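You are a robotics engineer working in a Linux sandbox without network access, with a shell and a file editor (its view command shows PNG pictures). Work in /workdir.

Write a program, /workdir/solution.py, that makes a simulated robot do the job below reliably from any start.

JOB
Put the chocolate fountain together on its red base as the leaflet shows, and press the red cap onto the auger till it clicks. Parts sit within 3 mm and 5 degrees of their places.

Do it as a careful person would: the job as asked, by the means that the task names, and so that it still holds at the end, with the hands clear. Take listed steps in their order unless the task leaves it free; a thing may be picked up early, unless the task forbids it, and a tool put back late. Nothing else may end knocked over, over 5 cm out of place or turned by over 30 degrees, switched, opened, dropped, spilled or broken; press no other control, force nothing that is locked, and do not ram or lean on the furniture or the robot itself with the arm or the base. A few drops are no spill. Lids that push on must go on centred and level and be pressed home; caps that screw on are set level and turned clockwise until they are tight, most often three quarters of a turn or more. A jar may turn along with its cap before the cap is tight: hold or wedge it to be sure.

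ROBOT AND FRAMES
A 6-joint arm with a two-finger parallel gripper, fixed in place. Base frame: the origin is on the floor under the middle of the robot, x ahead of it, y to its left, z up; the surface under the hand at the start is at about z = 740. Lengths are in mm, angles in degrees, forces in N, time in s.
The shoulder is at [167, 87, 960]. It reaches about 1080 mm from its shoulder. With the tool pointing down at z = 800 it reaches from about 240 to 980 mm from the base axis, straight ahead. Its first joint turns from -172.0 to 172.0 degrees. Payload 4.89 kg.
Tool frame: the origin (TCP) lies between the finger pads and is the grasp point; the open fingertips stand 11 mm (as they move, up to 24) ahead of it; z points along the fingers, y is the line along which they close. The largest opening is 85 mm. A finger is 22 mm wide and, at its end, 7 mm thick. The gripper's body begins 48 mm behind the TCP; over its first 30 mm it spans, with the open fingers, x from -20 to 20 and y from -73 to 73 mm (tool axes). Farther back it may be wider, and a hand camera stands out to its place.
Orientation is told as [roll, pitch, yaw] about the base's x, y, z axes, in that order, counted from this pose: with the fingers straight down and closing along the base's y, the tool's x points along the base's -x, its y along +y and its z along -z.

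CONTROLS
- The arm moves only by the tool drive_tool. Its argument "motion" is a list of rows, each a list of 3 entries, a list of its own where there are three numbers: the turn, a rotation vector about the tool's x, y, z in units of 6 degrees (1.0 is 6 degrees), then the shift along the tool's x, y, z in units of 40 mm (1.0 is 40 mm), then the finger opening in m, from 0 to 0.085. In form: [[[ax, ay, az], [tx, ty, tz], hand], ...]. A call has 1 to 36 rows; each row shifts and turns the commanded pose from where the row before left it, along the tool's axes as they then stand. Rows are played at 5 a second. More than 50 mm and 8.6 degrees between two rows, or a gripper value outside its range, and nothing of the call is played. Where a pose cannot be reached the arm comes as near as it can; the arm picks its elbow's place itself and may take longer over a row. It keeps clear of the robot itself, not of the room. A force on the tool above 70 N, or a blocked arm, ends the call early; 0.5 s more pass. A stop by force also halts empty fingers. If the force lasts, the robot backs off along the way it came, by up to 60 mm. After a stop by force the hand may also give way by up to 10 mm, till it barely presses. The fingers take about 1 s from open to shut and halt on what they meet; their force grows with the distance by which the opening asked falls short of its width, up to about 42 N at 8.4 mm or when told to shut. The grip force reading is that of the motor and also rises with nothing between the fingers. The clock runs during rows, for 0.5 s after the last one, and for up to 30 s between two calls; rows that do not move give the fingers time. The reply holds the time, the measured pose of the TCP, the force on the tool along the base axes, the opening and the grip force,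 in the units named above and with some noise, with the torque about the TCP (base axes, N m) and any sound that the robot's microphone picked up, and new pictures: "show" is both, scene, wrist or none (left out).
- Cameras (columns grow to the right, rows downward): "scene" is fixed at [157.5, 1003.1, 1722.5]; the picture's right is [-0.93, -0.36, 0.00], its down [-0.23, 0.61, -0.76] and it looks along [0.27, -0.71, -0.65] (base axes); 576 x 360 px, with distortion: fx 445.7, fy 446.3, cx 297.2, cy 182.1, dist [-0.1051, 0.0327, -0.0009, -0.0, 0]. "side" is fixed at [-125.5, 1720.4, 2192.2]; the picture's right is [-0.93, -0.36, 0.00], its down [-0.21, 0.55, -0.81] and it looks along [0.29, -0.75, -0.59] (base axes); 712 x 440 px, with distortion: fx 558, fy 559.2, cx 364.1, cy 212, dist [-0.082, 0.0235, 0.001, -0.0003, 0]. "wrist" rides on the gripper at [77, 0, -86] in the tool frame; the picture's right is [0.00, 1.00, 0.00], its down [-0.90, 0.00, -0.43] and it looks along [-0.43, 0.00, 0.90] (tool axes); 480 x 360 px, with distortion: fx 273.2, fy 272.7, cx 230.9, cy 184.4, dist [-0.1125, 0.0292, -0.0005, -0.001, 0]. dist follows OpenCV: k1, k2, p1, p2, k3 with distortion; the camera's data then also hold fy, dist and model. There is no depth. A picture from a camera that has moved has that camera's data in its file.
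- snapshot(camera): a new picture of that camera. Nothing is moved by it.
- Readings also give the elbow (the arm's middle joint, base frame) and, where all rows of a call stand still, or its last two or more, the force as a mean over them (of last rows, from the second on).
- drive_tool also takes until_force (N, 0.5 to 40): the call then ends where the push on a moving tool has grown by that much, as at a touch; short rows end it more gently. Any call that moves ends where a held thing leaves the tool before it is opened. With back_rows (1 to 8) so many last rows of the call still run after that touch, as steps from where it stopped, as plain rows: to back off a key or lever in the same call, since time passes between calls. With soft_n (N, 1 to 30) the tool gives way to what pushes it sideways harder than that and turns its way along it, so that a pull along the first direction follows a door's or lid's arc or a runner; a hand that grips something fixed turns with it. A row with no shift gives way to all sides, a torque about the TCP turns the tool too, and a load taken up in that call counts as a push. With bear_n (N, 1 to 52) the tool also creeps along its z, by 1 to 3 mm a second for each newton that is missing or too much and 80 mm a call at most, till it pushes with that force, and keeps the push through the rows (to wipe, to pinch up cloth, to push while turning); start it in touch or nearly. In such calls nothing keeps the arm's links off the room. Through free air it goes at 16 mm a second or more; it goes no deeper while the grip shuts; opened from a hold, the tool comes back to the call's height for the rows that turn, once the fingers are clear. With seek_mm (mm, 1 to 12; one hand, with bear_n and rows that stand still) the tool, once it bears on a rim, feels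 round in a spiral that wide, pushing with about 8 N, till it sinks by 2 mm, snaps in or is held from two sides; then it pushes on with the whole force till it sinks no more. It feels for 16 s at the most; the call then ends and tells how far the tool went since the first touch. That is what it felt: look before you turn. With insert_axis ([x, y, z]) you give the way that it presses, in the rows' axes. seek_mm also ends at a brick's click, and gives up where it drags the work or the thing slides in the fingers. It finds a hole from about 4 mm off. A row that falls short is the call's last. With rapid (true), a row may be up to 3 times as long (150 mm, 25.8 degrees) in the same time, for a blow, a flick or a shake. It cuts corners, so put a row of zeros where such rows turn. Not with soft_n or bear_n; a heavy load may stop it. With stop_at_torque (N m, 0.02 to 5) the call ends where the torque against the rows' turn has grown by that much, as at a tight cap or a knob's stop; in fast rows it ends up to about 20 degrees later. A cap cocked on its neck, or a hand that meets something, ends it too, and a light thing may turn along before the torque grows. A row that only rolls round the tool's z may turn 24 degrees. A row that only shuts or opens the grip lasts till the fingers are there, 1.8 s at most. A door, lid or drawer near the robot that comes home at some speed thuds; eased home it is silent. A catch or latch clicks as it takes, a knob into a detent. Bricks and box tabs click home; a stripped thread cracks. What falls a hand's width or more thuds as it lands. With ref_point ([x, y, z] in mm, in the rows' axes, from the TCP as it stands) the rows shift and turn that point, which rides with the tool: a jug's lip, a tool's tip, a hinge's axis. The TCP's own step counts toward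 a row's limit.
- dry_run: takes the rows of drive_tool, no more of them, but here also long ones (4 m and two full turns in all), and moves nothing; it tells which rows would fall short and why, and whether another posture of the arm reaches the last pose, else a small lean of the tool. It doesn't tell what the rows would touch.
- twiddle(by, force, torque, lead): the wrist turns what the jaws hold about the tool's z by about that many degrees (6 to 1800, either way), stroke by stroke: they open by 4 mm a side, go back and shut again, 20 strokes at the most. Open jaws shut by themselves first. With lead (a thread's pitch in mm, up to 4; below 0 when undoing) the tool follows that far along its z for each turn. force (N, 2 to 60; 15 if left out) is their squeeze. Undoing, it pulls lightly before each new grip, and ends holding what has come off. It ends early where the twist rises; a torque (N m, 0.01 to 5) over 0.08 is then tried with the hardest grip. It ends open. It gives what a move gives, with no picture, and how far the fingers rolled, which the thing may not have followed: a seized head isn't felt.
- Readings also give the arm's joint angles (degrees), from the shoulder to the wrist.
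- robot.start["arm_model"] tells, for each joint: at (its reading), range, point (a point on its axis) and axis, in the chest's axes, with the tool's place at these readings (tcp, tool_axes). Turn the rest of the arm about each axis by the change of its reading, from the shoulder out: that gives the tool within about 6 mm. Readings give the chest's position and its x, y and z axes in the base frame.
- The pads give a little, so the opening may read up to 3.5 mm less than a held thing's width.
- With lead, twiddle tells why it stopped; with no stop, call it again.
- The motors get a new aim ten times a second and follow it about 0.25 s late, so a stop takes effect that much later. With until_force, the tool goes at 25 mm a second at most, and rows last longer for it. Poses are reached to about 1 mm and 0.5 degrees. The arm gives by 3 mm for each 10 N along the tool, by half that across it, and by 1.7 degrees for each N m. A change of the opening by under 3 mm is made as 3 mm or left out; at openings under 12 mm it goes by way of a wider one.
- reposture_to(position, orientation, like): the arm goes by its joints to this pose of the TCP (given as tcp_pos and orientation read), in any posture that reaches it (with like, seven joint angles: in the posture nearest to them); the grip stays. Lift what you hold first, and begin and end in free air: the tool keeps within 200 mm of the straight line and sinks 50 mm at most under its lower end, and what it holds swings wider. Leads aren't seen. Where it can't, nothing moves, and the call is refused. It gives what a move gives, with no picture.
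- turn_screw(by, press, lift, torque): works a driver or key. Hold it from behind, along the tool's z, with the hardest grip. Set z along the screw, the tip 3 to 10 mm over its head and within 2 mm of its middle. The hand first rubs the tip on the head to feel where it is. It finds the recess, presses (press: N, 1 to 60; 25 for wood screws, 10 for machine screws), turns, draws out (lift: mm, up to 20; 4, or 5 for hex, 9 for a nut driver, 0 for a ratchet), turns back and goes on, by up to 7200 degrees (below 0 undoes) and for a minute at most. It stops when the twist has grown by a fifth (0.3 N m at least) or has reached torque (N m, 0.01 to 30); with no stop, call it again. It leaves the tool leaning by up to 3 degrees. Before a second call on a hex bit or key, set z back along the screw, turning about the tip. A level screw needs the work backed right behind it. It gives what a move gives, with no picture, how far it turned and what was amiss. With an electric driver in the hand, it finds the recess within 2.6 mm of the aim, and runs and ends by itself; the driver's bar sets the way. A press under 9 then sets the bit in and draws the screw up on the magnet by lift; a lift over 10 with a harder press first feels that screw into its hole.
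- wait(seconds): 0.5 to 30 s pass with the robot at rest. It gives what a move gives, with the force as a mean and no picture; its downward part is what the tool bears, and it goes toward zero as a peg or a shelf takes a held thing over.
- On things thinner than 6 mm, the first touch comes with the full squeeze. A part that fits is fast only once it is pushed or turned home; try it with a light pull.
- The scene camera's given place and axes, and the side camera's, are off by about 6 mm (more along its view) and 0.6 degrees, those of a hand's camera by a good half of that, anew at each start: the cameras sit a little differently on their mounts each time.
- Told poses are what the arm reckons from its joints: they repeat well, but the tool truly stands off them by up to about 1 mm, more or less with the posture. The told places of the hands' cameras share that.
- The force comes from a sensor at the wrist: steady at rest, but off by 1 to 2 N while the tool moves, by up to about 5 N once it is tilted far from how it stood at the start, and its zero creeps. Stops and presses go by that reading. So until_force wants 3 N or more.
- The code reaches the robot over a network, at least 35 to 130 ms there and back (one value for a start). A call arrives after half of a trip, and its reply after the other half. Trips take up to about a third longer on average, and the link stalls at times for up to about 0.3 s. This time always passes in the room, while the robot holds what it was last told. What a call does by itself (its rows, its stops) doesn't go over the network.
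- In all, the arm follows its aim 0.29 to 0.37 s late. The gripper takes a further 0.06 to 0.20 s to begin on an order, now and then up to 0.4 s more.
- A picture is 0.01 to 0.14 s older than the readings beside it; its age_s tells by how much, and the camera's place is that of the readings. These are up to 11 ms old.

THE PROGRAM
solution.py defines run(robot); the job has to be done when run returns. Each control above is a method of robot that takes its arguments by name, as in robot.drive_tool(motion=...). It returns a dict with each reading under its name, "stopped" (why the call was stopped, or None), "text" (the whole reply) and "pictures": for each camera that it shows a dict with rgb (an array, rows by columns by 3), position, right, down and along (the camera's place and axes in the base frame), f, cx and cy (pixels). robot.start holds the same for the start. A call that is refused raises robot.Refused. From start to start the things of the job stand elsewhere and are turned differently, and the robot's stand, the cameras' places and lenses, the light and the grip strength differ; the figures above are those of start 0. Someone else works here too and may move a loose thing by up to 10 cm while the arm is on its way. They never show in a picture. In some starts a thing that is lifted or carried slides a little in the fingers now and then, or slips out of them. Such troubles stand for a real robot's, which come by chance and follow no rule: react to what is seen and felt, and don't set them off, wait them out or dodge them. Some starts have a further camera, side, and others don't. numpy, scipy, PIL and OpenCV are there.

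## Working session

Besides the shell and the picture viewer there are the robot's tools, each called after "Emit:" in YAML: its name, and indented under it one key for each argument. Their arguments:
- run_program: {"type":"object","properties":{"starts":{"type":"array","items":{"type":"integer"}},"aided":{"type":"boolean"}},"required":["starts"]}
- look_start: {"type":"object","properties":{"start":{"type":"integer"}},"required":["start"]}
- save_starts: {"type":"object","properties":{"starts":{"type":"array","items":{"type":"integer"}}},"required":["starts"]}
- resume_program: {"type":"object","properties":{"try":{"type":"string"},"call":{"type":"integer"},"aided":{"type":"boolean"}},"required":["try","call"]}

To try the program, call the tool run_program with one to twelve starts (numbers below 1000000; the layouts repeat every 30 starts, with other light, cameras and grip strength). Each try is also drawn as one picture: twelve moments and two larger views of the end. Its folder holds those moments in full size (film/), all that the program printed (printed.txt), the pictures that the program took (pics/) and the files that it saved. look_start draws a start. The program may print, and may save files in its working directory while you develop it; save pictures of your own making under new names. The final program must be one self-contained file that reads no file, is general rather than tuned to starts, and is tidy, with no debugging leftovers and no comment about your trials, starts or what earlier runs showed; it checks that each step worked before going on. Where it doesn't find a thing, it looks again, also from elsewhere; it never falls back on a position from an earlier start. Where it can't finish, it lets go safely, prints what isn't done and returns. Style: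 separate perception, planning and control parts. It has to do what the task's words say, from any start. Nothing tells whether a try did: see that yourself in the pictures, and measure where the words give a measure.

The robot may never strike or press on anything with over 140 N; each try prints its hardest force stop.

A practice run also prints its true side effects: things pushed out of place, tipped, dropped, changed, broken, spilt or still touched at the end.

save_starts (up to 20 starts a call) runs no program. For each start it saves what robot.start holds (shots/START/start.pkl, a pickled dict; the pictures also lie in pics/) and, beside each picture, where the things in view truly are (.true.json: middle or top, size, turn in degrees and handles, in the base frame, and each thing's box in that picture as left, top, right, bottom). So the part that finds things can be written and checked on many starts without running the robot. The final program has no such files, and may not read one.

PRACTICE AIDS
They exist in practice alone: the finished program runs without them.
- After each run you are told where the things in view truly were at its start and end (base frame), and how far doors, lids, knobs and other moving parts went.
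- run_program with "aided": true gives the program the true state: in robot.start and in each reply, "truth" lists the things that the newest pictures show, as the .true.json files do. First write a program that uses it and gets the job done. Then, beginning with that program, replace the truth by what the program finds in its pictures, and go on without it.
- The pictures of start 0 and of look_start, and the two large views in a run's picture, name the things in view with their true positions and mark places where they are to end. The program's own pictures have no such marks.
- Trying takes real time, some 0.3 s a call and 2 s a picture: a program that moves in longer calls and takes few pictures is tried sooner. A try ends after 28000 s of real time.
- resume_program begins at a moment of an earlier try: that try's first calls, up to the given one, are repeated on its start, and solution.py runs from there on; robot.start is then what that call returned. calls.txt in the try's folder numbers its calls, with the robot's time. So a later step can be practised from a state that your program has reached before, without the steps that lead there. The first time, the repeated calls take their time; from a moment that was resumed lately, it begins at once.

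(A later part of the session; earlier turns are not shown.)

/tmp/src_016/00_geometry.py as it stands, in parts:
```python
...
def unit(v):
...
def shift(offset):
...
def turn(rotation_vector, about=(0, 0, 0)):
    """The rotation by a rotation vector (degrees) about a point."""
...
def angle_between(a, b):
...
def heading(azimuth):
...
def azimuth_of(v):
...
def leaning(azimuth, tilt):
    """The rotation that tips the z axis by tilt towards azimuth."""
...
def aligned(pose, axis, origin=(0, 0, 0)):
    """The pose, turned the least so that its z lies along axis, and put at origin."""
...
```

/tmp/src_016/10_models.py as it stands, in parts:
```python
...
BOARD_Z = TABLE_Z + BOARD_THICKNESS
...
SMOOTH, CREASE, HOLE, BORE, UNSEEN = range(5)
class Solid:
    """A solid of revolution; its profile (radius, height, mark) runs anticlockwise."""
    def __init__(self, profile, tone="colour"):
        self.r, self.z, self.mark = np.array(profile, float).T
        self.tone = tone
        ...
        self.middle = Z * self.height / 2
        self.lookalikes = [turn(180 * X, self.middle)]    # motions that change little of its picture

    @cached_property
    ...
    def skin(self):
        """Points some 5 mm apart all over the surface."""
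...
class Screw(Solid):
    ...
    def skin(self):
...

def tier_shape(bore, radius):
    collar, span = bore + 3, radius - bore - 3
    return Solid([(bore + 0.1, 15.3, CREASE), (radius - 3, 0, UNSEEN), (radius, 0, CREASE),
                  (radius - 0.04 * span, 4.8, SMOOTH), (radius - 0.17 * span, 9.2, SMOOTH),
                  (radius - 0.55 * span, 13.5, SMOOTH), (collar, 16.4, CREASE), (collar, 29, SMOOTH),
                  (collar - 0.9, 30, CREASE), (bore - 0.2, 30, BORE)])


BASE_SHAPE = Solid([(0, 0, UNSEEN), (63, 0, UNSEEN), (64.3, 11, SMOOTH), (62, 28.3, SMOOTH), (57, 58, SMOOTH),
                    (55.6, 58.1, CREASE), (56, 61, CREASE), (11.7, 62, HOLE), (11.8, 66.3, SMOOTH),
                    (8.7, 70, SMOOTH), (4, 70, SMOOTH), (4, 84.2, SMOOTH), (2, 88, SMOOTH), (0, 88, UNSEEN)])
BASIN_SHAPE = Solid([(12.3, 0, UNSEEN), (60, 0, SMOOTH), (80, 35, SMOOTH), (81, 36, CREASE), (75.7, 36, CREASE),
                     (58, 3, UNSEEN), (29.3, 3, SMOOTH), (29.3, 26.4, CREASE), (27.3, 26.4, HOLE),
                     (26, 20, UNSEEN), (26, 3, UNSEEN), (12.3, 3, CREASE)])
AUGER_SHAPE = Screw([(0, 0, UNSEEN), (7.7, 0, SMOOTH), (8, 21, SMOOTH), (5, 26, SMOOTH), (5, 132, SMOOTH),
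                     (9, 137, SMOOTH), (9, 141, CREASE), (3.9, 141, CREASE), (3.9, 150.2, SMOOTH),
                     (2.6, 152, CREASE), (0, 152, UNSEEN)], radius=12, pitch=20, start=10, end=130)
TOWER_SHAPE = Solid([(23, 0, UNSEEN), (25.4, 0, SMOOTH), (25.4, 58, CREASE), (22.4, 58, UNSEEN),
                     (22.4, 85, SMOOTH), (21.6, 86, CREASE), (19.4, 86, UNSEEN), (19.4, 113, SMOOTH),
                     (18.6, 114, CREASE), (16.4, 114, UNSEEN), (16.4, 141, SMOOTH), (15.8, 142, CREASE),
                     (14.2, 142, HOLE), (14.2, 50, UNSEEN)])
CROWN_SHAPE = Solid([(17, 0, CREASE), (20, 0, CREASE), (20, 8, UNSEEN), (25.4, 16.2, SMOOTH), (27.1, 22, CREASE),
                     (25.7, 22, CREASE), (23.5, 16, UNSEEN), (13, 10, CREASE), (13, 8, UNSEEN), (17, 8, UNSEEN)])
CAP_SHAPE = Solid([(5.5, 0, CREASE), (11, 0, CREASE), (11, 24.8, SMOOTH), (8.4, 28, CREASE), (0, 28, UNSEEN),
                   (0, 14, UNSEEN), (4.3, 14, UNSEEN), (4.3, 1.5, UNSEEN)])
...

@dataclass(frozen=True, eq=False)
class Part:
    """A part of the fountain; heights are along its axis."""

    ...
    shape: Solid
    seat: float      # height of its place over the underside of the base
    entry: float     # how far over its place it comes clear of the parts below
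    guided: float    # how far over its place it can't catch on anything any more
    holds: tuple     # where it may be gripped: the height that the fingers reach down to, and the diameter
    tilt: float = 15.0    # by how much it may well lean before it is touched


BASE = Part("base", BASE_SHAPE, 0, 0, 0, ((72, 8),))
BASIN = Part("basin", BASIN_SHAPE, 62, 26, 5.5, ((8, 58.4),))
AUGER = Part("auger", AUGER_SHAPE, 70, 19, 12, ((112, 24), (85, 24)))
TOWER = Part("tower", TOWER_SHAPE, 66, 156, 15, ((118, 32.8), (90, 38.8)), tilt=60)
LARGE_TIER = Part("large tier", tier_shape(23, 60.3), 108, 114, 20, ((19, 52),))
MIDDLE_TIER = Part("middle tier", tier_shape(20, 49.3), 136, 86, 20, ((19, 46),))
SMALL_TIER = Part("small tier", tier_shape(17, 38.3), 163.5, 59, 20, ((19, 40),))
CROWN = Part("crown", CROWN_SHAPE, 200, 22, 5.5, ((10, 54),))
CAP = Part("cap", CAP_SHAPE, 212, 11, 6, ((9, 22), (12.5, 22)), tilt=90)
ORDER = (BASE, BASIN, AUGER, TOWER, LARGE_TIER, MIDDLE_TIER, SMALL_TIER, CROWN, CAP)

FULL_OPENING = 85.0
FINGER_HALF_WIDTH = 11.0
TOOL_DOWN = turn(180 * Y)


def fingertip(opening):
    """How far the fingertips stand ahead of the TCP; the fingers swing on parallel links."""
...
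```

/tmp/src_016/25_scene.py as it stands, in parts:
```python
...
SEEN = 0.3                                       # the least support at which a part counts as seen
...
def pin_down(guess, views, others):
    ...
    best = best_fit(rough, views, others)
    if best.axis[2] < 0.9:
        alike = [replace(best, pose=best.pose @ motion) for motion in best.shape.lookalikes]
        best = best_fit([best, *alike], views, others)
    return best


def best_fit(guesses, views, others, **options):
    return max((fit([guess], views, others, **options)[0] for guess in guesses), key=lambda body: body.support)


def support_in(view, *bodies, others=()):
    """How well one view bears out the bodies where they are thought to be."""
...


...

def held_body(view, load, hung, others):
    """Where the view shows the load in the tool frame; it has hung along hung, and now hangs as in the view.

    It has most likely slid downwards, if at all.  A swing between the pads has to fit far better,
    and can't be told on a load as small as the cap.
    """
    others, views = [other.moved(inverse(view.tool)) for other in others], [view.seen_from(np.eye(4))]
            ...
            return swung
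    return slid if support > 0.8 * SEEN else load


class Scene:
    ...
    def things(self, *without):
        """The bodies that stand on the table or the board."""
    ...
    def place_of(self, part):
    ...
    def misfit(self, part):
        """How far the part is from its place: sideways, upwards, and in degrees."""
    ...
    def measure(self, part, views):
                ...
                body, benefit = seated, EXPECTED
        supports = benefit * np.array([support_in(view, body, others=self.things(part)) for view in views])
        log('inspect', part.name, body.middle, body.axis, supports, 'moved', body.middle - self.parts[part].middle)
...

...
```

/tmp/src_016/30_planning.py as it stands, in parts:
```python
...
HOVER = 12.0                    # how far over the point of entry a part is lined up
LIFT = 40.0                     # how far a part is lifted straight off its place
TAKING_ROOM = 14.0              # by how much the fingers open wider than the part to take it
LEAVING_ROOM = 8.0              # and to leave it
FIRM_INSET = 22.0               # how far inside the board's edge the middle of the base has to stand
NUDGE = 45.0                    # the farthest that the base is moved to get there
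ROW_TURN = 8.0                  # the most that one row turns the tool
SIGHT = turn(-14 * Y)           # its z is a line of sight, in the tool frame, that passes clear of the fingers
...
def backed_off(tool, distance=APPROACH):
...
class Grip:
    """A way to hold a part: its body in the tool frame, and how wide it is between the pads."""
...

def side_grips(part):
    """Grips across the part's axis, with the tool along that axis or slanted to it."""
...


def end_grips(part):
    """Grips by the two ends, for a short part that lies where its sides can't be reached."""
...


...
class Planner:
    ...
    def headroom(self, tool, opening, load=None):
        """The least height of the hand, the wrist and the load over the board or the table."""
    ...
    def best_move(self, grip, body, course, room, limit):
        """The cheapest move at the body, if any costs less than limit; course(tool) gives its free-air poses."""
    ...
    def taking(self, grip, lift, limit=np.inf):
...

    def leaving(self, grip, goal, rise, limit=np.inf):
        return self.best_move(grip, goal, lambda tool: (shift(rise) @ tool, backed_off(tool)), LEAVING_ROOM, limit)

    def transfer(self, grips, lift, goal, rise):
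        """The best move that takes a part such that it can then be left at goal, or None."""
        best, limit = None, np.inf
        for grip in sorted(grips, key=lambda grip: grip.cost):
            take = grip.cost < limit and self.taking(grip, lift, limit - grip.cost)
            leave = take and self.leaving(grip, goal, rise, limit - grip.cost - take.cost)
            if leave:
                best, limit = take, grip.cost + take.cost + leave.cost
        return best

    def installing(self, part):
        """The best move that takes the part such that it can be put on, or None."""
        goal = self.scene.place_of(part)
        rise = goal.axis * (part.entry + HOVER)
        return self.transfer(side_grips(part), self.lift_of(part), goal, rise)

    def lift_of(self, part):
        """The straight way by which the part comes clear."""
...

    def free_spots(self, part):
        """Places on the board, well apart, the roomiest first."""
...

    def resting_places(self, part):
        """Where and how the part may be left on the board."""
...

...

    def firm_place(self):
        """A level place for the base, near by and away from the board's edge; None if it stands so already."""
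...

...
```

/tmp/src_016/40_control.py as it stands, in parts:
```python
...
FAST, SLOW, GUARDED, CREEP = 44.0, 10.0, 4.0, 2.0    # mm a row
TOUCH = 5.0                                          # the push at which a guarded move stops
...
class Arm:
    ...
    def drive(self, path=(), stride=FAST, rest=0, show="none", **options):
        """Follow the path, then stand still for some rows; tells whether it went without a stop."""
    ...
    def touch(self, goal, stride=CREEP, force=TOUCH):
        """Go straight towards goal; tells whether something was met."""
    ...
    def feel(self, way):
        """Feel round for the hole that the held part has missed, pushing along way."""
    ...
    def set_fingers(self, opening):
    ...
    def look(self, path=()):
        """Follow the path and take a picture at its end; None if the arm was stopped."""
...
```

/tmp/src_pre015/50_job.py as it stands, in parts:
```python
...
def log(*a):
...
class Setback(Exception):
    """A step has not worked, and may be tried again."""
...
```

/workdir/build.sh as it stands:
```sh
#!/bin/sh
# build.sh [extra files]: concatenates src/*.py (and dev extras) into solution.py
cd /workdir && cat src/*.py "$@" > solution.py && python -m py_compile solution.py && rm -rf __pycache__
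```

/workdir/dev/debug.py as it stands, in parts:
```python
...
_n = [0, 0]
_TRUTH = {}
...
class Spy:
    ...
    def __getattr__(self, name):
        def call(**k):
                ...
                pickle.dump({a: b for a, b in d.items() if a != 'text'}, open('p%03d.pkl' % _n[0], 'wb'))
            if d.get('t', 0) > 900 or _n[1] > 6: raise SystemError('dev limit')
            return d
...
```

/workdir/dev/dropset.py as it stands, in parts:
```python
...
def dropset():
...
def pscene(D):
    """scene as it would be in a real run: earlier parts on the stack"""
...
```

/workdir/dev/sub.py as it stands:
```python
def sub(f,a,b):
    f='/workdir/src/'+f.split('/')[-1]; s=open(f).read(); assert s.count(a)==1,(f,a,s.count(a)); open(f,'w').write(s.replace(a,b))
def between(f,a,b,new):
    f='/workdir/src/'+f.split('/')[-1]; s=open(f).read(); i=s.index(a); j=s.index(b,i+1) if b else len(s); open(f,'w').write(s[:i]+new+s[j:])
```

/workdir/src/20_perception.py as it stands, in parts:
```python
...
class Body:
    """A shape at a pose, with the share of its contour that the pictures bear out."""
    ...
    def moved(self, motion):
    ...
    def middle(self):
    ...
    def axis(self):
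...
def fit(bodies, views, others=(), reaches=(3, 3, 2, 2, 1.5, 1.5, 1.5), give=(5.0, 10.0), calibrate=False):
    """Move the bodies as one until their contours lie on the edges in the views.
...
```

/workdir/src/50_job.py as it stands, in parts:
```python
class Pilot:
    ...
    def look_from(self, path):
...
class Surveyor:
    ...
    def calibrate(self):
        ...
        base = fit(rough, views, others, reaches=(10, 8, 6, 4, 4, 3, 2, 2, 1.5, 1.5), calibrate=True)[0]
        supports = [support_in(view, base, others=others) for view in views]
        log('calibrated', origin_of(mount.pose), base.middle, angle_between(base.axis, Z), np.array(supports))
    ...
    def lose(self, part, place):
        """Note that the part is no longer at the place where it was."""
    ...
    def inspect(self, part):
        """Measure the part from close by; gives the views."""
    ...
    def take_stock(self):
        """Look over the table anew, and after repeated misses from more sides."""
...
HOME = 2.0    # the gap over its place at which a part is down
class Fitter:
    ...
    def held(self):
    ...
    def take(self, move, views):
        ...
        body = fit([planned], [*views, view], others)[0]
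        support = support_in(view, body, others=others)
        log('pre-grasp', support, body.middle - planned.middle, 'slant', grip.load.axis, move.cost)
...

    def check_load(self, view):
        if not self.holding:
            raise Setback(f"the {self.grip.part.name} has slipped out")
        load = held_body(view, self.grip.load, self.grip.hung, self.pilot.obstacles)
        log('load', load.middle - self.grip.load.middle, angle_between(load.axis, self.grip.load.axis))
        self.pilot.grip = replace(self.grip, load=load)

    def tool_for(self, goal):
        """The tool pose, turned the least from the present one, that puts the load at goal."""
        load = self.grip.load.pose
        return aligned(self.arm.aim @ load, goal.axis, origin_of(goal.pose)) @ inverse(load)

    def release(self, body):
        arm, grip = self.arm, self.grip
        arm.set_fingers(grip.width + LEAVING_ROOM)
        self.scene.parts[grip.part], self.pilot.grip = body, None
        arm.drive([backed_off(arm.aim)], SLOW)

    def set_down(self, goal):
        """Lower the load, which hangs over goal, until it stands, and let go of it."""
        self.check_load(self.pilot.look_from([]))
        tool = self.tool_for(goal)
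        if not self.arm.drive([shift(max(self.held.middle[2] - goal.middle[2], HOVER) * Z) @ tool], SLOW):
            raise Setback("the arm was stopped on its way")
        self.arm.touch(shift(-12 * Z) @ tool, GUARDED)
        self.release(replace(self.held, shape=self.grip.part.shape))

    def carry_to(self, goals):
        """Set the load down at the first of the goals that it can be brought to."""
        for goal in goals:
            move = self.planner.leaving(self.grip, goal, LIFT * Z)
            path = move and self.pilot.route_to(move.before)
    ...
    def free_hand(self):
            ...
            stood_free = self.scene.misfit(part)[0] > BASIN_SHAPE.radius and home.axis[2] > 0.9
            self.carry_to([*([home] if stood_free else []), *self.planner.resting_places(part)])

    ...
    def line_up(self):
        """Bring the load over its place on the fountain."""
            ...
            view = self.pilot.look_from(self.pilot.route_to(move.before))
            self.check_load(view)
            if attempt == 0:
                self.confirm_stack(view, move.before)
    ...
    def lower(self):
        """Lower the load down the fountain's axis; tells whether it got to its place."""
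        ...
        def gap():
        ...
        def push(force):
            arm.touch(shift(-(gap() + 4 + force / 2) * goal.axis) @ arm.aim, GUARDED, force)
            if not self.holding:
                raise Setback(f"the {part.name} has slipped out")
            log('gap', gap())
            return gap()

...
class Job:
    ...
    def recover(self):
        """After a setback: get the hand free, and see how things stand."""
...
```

View /workdir/v/a.png

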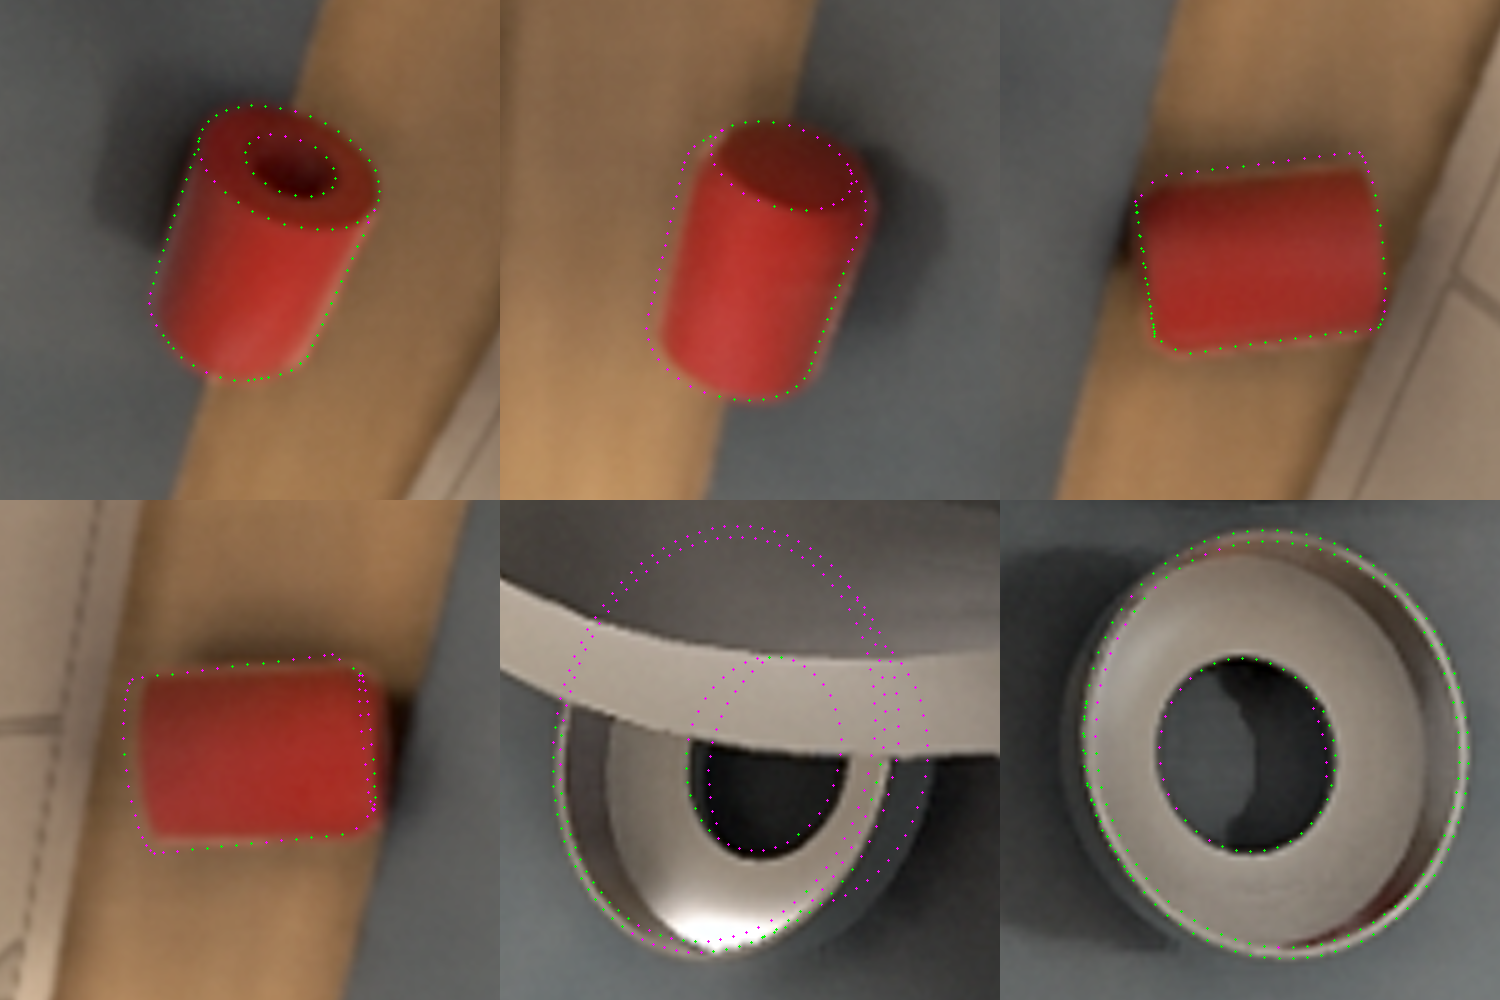

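```bash
cd /workdir && cat > /tmp/e.py <<'EOF'
exec(open('/workdir/dev/sub.py').read())
# ---- models
between('10_models.py','def tier_shape','BASE_SHAPE =','''def tier_shape(bore, radius):
    collar, span = bore + 3, radius - bore - 3
    return Solid([(bore + 0.1, 15.3, CREASE), (radius - 0.56 * span, 11.7, UNSEEN), (radius - 0.22 * span, 7.7, UNSEEN),
                  (radius - 2.2, 0, UNSEEN), (radius, 0, CREASE),
                  (radius - 0.04 * span, 4.8, SMOOTH), (radius - 0.17 * span, 9.2, SMOOTH),
                  (radius - 0.55 * span, 13.5, SMOOTH), (collar, 16.4, CREASE), (collar, 29, SMOOTH),
                  (collar - 0.9, 30, CREASE), (bore - 0.2, 30, BORE)])


''')
between('10_models.py','    seat: float ','ORDER = ','''    seat: float             # height of its place over the underside of the base
    entry: float            # how far over its place it comes clear of the parts below
    guided: float           # how far over its place it can't catch on anything any more
    holds: tuple            # where it may be gripped: the height that the fingers reach down to, and the diameter
    upended: tuple = ()     # the same for the part upside down
    skirt: float = 0.0      # the slope of its skirt, if that may be pinched
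    tilt: float = 15.0      # by how much it may well lean before it is touched
    rests: tuple = (0,)     # the tilts at which it may be left on the board, the best first


ON_EDGE = (0, 35, 45, 52, 59)    # tilts from which a tier settles upright

BASE = Part("base", BASE_SHAPE, 0, 0, 0, ((72, 8),))
BASIN = Part("basin", BASIN_SHAPE, 62, 26, 5.5, ((8, 58.4),))
AUGER = Part("auger", AUGER_SHAPE, 70, 19, 12, ((112, 24), (85, 24)), ((112, 24), (75, 24)), rests=(90,))
TOWER = Part("tower", TOWER_SHAPE, 66, 156, 15, ((118, 32.8), (90, 38.8)), ((112, 50.8), (90, 50.8)), tilt=60, rests=(0, 86))
LARGE_TIER = Part("large tier", tier_shape(23, 60.3), 108, 114, 20, ((19, 52),), skirt=41, rests=ON_EDGE)
MIDDLE_TIER = Part("middle tier", tier_shape(20, 49.3), 136, 86, 20, ((19, 46),), skirt=46, rests=ON_EDGE)
SMALL_TIER = Part("small tier", tier_shape(17, 38.3), 163.5, 59, 20, ((19, 40),), skirt=51, rests=ON_EDGE)
CROWN = Part("crown", CROWN_SHAPE, 200, 22, 5.5, ((10, 54),), ((13, 40), (-4, 54)), rests=(0, 72, 85))
CAP = Part("cap", CAP_SHAPE, 212, 11, 6, ((9, 22), (12.5, 22)), ((9, 22), (16, 22)), tilt=90, rests=(90,))
''')
sub('10_models.py','''        self.lookalikes = [turn(180 * X, self.middle)]    # motions that change little of its picture
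''','''        self.flip = turn(180 * X, self.middle)
        self.lookalikes = [self.flip]    # motions that change little of its picture
''')
# ---- scene
between('25_scene.py','    if best.axis[2] < 0.9:','def best_fit','''    if best.axis[2] < 0.9:
        alike = [fit([replace(best, pose=best.pose @ motion)], views, others)[0] for motion in best.shape.lookalikes]
        best = max([best, *alike], key=lambda body: sum(support_in(view, body, others) for view in views))
    return best


''')
between('25_scene.py','def support_in','def held_body','''def support_in(view, body, others):
    """How well one view bears out the body, which the arm's own errors may put a millimetre off."""
    return fit([body], [view], others, reaches=(3.5, 2, 1.5), give=(1.0, 0.3))[0].support


def centred(load, planned):
    """The load as the shutting pads leave it: midway between them, and square to them."""
    if abs(planned.axis[1]) > 0.5:
        return replace(planned, shape=planned.shape.plain)
    pose = aligned(load.pose, unit(load.axis * (1, 0, 1)), load.middle * (1, 0, 1))
    return Body(load.shape.plain, pose @ shift(-load.shape.middle))


''')
sub('25_scene.py','''    and can't be told on a load as small as the cap.
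''','''    and can't be told on a load as small as the cap.  Gives None if neither fits.
''')
sub('25_scene.py','''    return slid if support > 0.8 * SEEN else load
''','''    log('  slid', support)
    return slid if support > 0.8 * SEEN else load if support > 0.6 * SEEN else None
''')
for f in ('25_scene.py','50_job.py'):
    s=open('src/'+f).read(); s=s.replace('support_in(view, body, others=self.things(part))','support_in(view, body, self.things(part))').replace('support_in(view, base, others=others)','support_in(view, base, others)').replace('support_in(view, body, others=others)','support_in(view, body, others)'); open('src/'+f,'w').write(s)
# ---- planning
between('30_planning.py','def side_grips','def end_grips','''def side_grips(part, upended=False):
    """Grips across the part's axis, with the tool along that axis or slanted to it."""
    holds, flip = (part.upended, part.shape.flip) if upended else (part.holds, np.eye(4))
    for (rank, (lowest, width)), slant in product(enumerate(holds), (0, 25, 35, 45, 55, 65, 75, 90)):
        cosine, sine = np.cos(np.radians(slant)), np.sin(np.radians(slant))
        for depth, side in product((11, 7, 3), (1, -1)) if slant else [(11, 1)]:
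            height = lowest + depth * cosine + FINGER_HALF_WIDTH * sine
            pose = shift(Z * (fingertip(width) - depth)) @ turn((180 - side * slant) * Y) @ shift(-height * Z) @ flip
            yield Grip(part, Body(part.shape, pose), width, rank / 2 + slant / 25 + (11 - depth) / 12 + (side < 0) / 4)


''')
sub('30_planning.py','''@dataclass(frozen=True, eq=False)
class Move:''','''def skirt_grips(part):
    """Grips with one finger inside a tier's skirt and one outside, for a tier that lies upside down."""
    pose = shift(Z * (fingertip(PINCHED) - PINCH)) @ turn((part.skirt - 90) * X) @ shift(-part.shape.radius * Y)
    return [Grip(part, Body(part.shape, turn(flip * Z) @ pose), PINCHED, 2) for flip in (0, 180)]


def all_grips(part):
    return [*side_grips(part), *side_grips(part, upended=True),
            *(end_grips(part) if part is CAP else skirt_grips(part) if part.skirt else ())]


def lowest_point(body):
    return body.skin[body.skin[:, 2].argmin()]


def toppled(body):
    """The body as it comes to rest when it is let go standing on its edge."""
    tilt = angle_between(body.axis, Z)
    return body.moved(turn(-tilt * heading(azimuth_of(body.axis) + 90), lowest_point(body))) if tilt < 66 else body


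def withdrawal(grip, tool):
    """The poses by which the opened fingers leave a part; a pinched tier is let down on the lower finger."""
    if grip.width > PINCHED:
        return [backed_off(tool)]
    body = grip.load.moved(tool)
    ahead = heading(azimuth_of(body.axis))
    rim = lowest_point(body) - 2 * body.shape.radius * ahead + 32 * Z
    lowered = aligned(tool, unit(ahead - 0.7 * Z), rim) @ shift((PINCH - fingertip(PINCHED)) * Z)
    return [lowered, backed_off(lowered)]


@dataclass(frozen=True, eq=False)
class Move:''')
sub('30_planning.py','''LEAVING_ROOM = 8.0              # and to leave it
''','''LEAVING_ROOM = 8.0              # and to leave it
PINCH = 18.0                    # how far the fingers reach past the rim of a tier's skirt
PINCHED = 6.0                   # and how far apart the skirt keeps them
''')
between('30_planning.py','    def leaving(self','    def lift_of','''    def leaving(self, grip, goal, rise, limit=np.inf):
        return self.best_move(grip, goal, lambda tool: (shift(rise) @ tool, withdrawal(grip, tool)[-1]), LEAVING_ROOM, limit)

    def transfer(self, part, grips, goals, rise):
        """The best move that takes the part such that it can then be left at one of the goals, and that goal."""
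        best, limit = (None, None), np.inf
        for grip in sorted(grips, key=lambda grip: grip.cost):
            take = grip.cost < limit and self.taking(grip, self.lift_of(part), limit - grip.cost)
            for goal in goals if take else ():
                leave = self.leaving(grip, goal, rise, limit - grip.cost - take.cost)
                if leave:
                    best, limit = (take, goal), grip.cost + take.cost + leave.cost
        return best

    def installing(self, part):
        """The best move that takes the part such that it can be put on, or None."""
        goal = self.scene.place_of(part)
        return self.transfer(part, side_grips(part), [goal], goal.axis * (part.entry + HOVER))[0]

''')
between('30_planning.py','    def resting_places','    def firm_place','''    def resting_places(self, part, tilts):
        """Where and how the part may be left on the board."""
        for tilt, spot in product(tilts, self.free_spots(part)):
            for azimuth in range(0, 360, 45 if tilt else 360):
                body = Body(part.shape, leaning(azimuth_of(spot) + azimuth, tilt) @ shift(-part.shape.middle))
                yield body.moved(shift(spot - lowest_point(body) * Z))

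    def laying_out(self, part):
        """A move that takes a part which can't be put on from where it lies, and a better place for it."""
        for tilt in part.rests:
            move, goal = self.transfer(part, all_grips(part), list(self.resting_places(part, [tilt])), LIFT * Z)
            if move:
                return move, goal
        return None, None

''')
# ---- job
between('50_job.py','    def check_load','    def tool_for','''    def check_load(self, view):
        """See how the load sits in the fingers; tells whether the view shows that."""
        if not self.holding:
            raise Setback(f"the {self.grip.part.name} has slipped out")
        load = held_body(view, self.grip.load, self.grip.hung, self.pilot.obstacles)
        if load:
            log('load', load.middle - self.grip.load.middle, angle_between(load.axis, self.grip.load.axis))
            self.pilot.grip = replace(self.grip, load=load)
        return load is not None

''')
between('50_job.py','    def release(','    def carry_to','''    def release(self, body):
        """Let go of the load, which then stands as body."""
        arm, grip = self.arm, self.grip
        arm.set_fingers(grip.width + LEAVING_ROOM)
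        self.scene.parts[grip.part], self.pilot.grip = body, None
        if grip.width == PINCHED:
            arm.opening = 30.0
        arm.drive(withdrawal(grip, arm.aim), SLOW)

    def set_down(self, goal):
        """Lower the load, which hangs over goal, until it stands, and let go of it."""
        self.check_load(self.pilot.look_from([]))
        tool = self.tool_for(goal)
        if not self.arm.drive([shift(max(self.held.middle[2] - goal.middle[2], HOVER) * Z) @ tool], SLOW):
            raise Setback("the arm was stopped on its way")
        self.arm.touch(shift(-np.clip(self.planner.headroom(tool, self.grip.width), 5, 12) * Z) @ tool, GUARDED)
        self.release(toppled(replace(self.held, shape=self.grip.part.shape)))

''')
sub('50_job.py','*self.planner.resting_places(part)])','*self.planner.resting_places(part, part.rests)])')
sub('50_job.py','''            self.check_load(view)
            if attempt == 0:''','''            if not self.check_load(view):
                raise Setback(f"the {part.name} has turned in the fingers")
            if attempt == 0:''')
sub('50_job.py','''            arm.touch(shift(-(gap() + 4 + force / 2) * goal.axis) @ arm.aim, GUARDED, force)
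            if not self.holding:
                raise Setback(f"the {part.name} has slipped out")
            log('gap', gap())
''','''            met = arm.touch(shift(-(gap() + 5 + force / 2) * goal.axis) @ arm.aim, GUARDED, force)
            log('gap', gap(), met)
            if not self.holding:
                raise Setback(f"the {part.name} has slipped out")
            if not met:
                arm.drive([hover], SLOW)
                raise Setback(f"the {part.name} has missed its place")
''')
EOF
python /tmp/e.py; sed -n '/    def lower/,/def press_cap/p' src/50_job.py; grep -h -B1 '^gap' runs/01[56]_*/log.txt | grep '#' | grep -v 'stopped in' | cut -c1-200
```

```text
    def lower(self):
        """Lower the load down the fountain's axis; tells whether it got to its place."""
        arm, part = self.arm, self.grip.part
        goal = self.scene.place_of(part)

        def gap():
            return (origin_of(self.held.pose) - origin_of(goal.pose)) @ goal.axis

        def push(force):
            met = arm.touch(shift(-(gap() + 5 + force / 2) * goal.axis) @ arm.aim, GUARDED, force)
            log('gap', gap(), met)
            if not self.holding:
                raise Setback(f"the {part.name} has slipped out")
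            if not met:
                arm.drive([hover], SLOW)
                raise Setback(f"the {part.name} has missed its place")
            return gap()

        if push(TOUCH) < HOME or push(2 * TOUCH) < part.guided:
            return True
        self.check_load(self.pilot.look_from([]))
        if gap() < part.guided:
            return True
        arm.feel(-goal.axis)
        return push(TOUCH) < part.guided

    def put_on(self):
        part = self.grip.part
        for _ in range(3):
            self.line_up()
            hover, self.arm.clicked = self.arm.aim, False
            if self.lower():
                return self.release(self.scene.place_of(part))
            self.arm.drive([hover], SLOW)
        raise Setback(f"the {part.name} does not go on")

    def press_cap(self):
   #113 358.3 8 {'until_force': 5.0} [508.1, 257.2, 989.4] [-0.6, -65.3, 13.0] F [-0.4, -2.3, 0.9] w 21.7  
```

```bash
cd /workdir && cat > /tmp/e.py <<'EOF'
exec(open('/workdir/dev/sub.py').read())
between('50_job.py','        def push(force):','    def press_cap','''        def push(force):
            met = arm.touch(shift(-(gap() + 5 + force / 2) * goal.axis) @ arm.aim, GUARDED, force)
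            log('gap', gap(), met)
            return met and self.holding

        if not push(TOUCH) or gap() > HOME and not push(2 * TOUCH):
            return False
        if gap() > part.guided:
            self.check_load(self.pilot.look_from([]))
        if gap() > part.guided:
            arm.feel(-goal.axis)
            return push(TOUCH) and gap() < part.guided
        return True

    def put_on(self):
        """Put the load on the fountain; if it slips out on its way down, it may well fall into its place."""
        part = self.grip.part
        for _ in range(3):
            self.line_up()
            hover, self.arm.clicked = self.arm.aim, False
            if self.lower() or not self.holding:
                return self.release(self.scene.place_of(part))
            self.arm.drive([hover], SLOW)
        raise Setback(f"the {part.name} does not go on")

''')
EOF
python /tmp/e.py; sed -i 's/> 900 or _n\[1\] > 6/> 1500 or _n[1] > 14/' dev/debug.py
cat > dev/t_grasp.py <<'EOF'
exec(open('/workdir/dev/dropset.py').read())
S=dropset()[int(sys.argv[1])::2]
for D in S:
    sc,pl=pscene(D); p=D['part']; t0=time.time()
    m=pl.installing(p); how='direct'
    if not m:
        m,g=pl.laying_out(p); how='layout %d'%angle_between(g.axis,Z) if m else 'NONE'
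    tilt=angle_between(sc.parts[p].axis,Z)
    if tilt>10 or how!='direct': print(D['run'][9:],D['last'],SHORT[p].ljust(3),'%3d'%tilt,'z %d aside %d'%(sc.parts[p].middle[2],sc.misfit(p)[0]),how,m and ('slant %d w %d cost %.1f'%(angle_between(m.grip.load.axis,-Z),m.grip.width,m.cost)),'%.0fs'%(time.time()-t0),flush=True)
EOF
time dev/par.sh dev/t_grasp.py
```

```text
198 55 tw   89 z 774 aside 171 direct slant 45 w 32 cost 1.0 3s
198 119 cr   21 z 766 aside 321 direct slant 0 w 54 cost 0.6 0s
200 75 lt   12 z 776 aside 185 direct slant 45 w 52 cost 1.0 5s
200 126 cr  179 z 761 aside 182 layout 72 slant 135 w 40 cost 0.7 7s
201 43 au   10 z 825 aside 95 direct slant 0 w 24 cost 0.8 0s
201 75 lt   17 z 776 aside 198 direct slant 45 w 52 cost 0.3 3s
201 139 cap  90 z 752 aside 256 direct slant 75 w 22 cost 4.0 1s
202 115 cr  179 z 760 aside 251 layout 72 slant 135 w 40 cost 1.4 7s
204 79 mt  179 z 755 aside 280 layout 45 slant 136 w 6 cost 0.8 1s
204 111 cr  179 z 760 aside 100 layout 72 slant 115 w 40 cost 0.6 13s
205 135 cap  73 z 831 aside 47 NONE None 13s
207 59 tw   89 z 774 aside 156 direct slant 75 w 32 cost 0.5 1s
208 99 st   28 z 779 aside 196 direct slant 0 w 40 cost 0.3 0s
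209 126 cap  89 z 761 aside 241 direct slant 65 w 22 cost 0.9 2s
211 59 tw   72 z 791 aside 270 direct slant 75 w 38 cost 0.5 1s
211 91 mt  179 z 764 aside 316 layout 45 slant 136 w 6 cost 0.9 1s
216 115 st  126 z 774 aside 248 direct slant 90 w 40 cost 0.7 1s
216 151 cap  88 z 761 aside 279 direct slant 45 w 22 cost 0.7 2s
198 135 cap  89 z 760 aside 115 layout 90 slant 90 w 28 cost 1.1 2s
200 59 tw   86 z 862 aside 43 direct slant 54 w 32 cost 0.9 2s
200 142 cap  89 z 751 aside 262 layout 90 slant 90 w 28 cost 0.8 2s
201 59 tw   48 z 803 aside 271 direct slant 45 w 38 cost 0.7 2s
201 123 cr   27 z 767 aside 150 direct slant 25 w 54 cost 0.6 1s
204 95 st  178 z 763 aside 299 layout 52 slant 141 w 6 cost 0.7 1s
205 55 tw   90 z 773 aside 259 direct slant 65 w 32 cost 0.6 2s
205 119 cr  179 z 760 aside 163 layout 72 slant 115 w 40 cost 1.0 7s
207 43 au   90 z 762 aside 89 direct slant 24 w 24 cost 3.1 1s
208 43 au   90 z 761 aside 142 direct slant 65 w 24 cost 0.8 1s
211 107 st  154 z 770 aside 249 layout 52 slant 141 w 6 cost 0.4 2s
216 67 tw   99 z 765 aside 313 layout 86 slant 115 w 50 cost 0.4 6s
real	1m20.246s
user	2m14.048s
sys	0m0.566s
```

```bash
cd /workdir && cat > dev/flipper.py <<'EOF'


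_TN = {'base': 'fountain base', 'basin': 'fountain basin', 'auger': 'auger', 'tower': 'fountain tower', 'large tier': 'large tier', 'middle tier': 'middle tier', 'small tier': 'small tier', 'crown': 'fountain crown', 'cap': 'auger cap'}
def _insist(job, work, *a):
    for _ in range(4):
        try:
            if job.in_doubt: job.recover()
            return work(*a)
        except Setback as e:
            log('SETBACK', e); job.in_doubt = True
def _flip(job, part):
    scene, planner, fitter = job.scene, job.planner, job.fitter
    for _ in range(3):
        views = job.surveyor.inspect(part)
        now = angle_between(scene.parts[part].axis, Z)
        if now > 140: return
        for tilt in (180, 150, 130, 120, 110, 100, 90):
            move, goal = planner.transfer(part, [*side_grips(part), *side_grips(part, True)], list(planner.resting_places(part, [tilt]))[:16], LIFT * Z)
            if move: break
        log('FLIP', part.name, now, tilt)
        fitter.take(move, views); fitter.carry_to([goal])
        if part.skirt:
            b = scene.parts[part]; scene.parts[part] = Body(part.shape, shift((*b.middle[:2], BOARD_Z)) @ part.shape.flip)
        if part.skirt or part is CROWN and tilt < 180:
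            job.surveyor.lose(part, scene.parts[part].middle); job.surveyor.take_stock()
def _unflip(job, part):
    scene, planner, fitter = job.scene, job.planner, job.fitter
    for _ in range(3):
        views = job.surveyor.inspect(part)
        log('NOW', part.name, angle_between(scene.parts[part].axis, Z), _TRUTH.get(_TN[part.name]))
        if planner.installing(part): return
        move, goal = planner.laying_out(part)
        log('LAY OUT', goal.middle, angle_between(goal.axis, Z))
        fitter.take(move, views); log('TAKEN', job.arm.width); job.arm.look(); fitter.carry_to([goal]); log('PREDICT', scene.parts[part].middle)
def _flip_run(self):
    _insist(self, self.survey)
    for part in _PARTS:
        _n[1] = 0
        _insist(self, _flip, self, part)
        if _AT_ONCE: _insist(self, _unflip, self, part)
    _n[1] = 0
    if not _AT_ONCE: _job_run(self)
_job_run = Job.run
Job.run = _flip_run
_PARTS, _AT_ONCE = (MIDDLE_TIER, LARGE_TIER, SMALL_TIER, CROWN), True
EOF
./build.sh dev/debug.py dev/flipper.py && python dev/lint.py
```

```text
missing attrs set()
unused set()
long lines [746, 1839, 1845, 1864, 1879]
```

Emit:
run_program:
  starts: [355,331]
  aided: true

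```text
start 355: the program ran to its end; ended at 1244 s after 360 calls; force stops 0; side effects: none; picture: runs/017_start355/film.png
truly, at the start (base frame, mm): fountain base middle [719.0, 131.0, 793.0], turned -90.0 degrees; fountain basin middle [717.0, 328.0, 767.0], turned -4.0 degrees; auger middle [860.0, 255.0, 825.0], turned -90.0 degrees; fountain tower middle [860.0, 335.0, 820.0], turned -90.0 degrees; large tier middle [661.0, -194.0, 764.0], turned 178.0 degrees; middle tier middle [650.0, -13.0, 764.0], turned -17.0 degrees; small tier middle [835.0, -151.0, 764.0], turned -174.0 degrees; fountain crown middle [895.0, 22.0, 760.0], turned -13.0 degrees; auger cap middle [875.0, 161.0, 760.0], turned -116.0 degrees; dark draining board middle [764.0, 131.0, 754.0], turned -90.0 degrees
truly, at the end (base frame, mm): fountain base middle [719.0, 131.0, 793.0], turned -90.0 degrees; fountain basin middle [717.0, 328.0, 767.0], turned -4.0 degrees; auger middle [860.0, 255.0, 825.0], turned -90.0 degrees; fountain tower middle [860.0, 335.0, 820.0], turned -90.0 degrees; large tier middle [672.0, -185.0, 764.0], turned 158.0 degrees; middle tier middle [696.0, -44.0, 764.0], turned 121.0 degrees; small tier middle [796.0, -68.0, 774.0], turned -22.0 degrees; fountain crown middle [844.0, -167.0, 772.0], turned 6.0 degrees; auger cap middle [873.0, 160.0, 760.0], turned -149.0 degrees; dark draining board middle [764.0, 131.0, 754.0], turned -90.0 degrees; fountain leaflet middle [1046.0, 158.0, 873.0], turned -90.0 degrees

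start 331: the program ran to its end; ended at 731 s after 206 calls; force stops 0; side effects: none; picture: runs/017_start331/film.png
truly, at the start (base frame, mm): fountain base middle [633.0, 59.0, 793.0], turned -40.0 degrees; fountain basin middle [744.0, 407.0, 767.0], turned -48.0 degrees; auger middle [849.0, 171.0, 825.0], turned -92.0 degrees; fountain tower middle [850.0, 33.0, 820.0], turned 22.0 degrees; large tier middle [624.0, -314.0, 761.0], turned -80.0 degrees; middle tier middle [653.0, -152.0, 764.0], turned -7.0 degrees; small tier middle [893.0, -241.0, 762.0], turned -102.0 degrees; fountain crown middle [801.0, -167.0, 760.0], turned 176.0 degrees; auger cap middle [891.0, 180.0, 760.0], turned 147.0 degrees
truly, at the end (base frame, mm): fountain base middle [633.0, 59.0, 793.0], turned -40.0 degrees; fountain basin middle [744.0, 407.0, 767.0], turned -48.0 degrees; auger middle [849.0, 171.0, 825.0], turned -92.0 degrees; fountain tower middle [850.0, 33.0, 820.0], turned 22.0 degrees; large tier middle [736.0, -269.0, 764.0], turned -64.0 degrees; middle tier middle [655.0, -148.0, 764.0], turned -50.0 degrees; small tier middle [687.0, 221.0, 764.0], turned -171.0 degrees; fountain crown middle [801.0, -167.0, 760.0], turned 176.0 degrees; auger cap middle [938.0, 166.0, 751.0], turned 176.0 degrees; dark draining board middle [750.0, 49.0, 754.0], turned -92.0 degrees; fountain leaflet middle [1039.0, 58.0, 873.0], turned -94.0 degrees
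lution.py", line 1901, in _flip_run
    if _AT_ONCE: _insist(self, _unflip, self, part)
                 ~~~~~~~^^^^^^^^^^^^^^^^^^^^^^^^^^^
  File "solution.py", line 1869, in _insist
    return work(*a)
  File "solution.py", line 1894, in _unflip
    log('LAY OUT', goal.middle, angle_between(goal.axis, Z))
                   ^^^^^^^^^^^
AttributeError: 'NoneType' object has no attribute 'middle'
```

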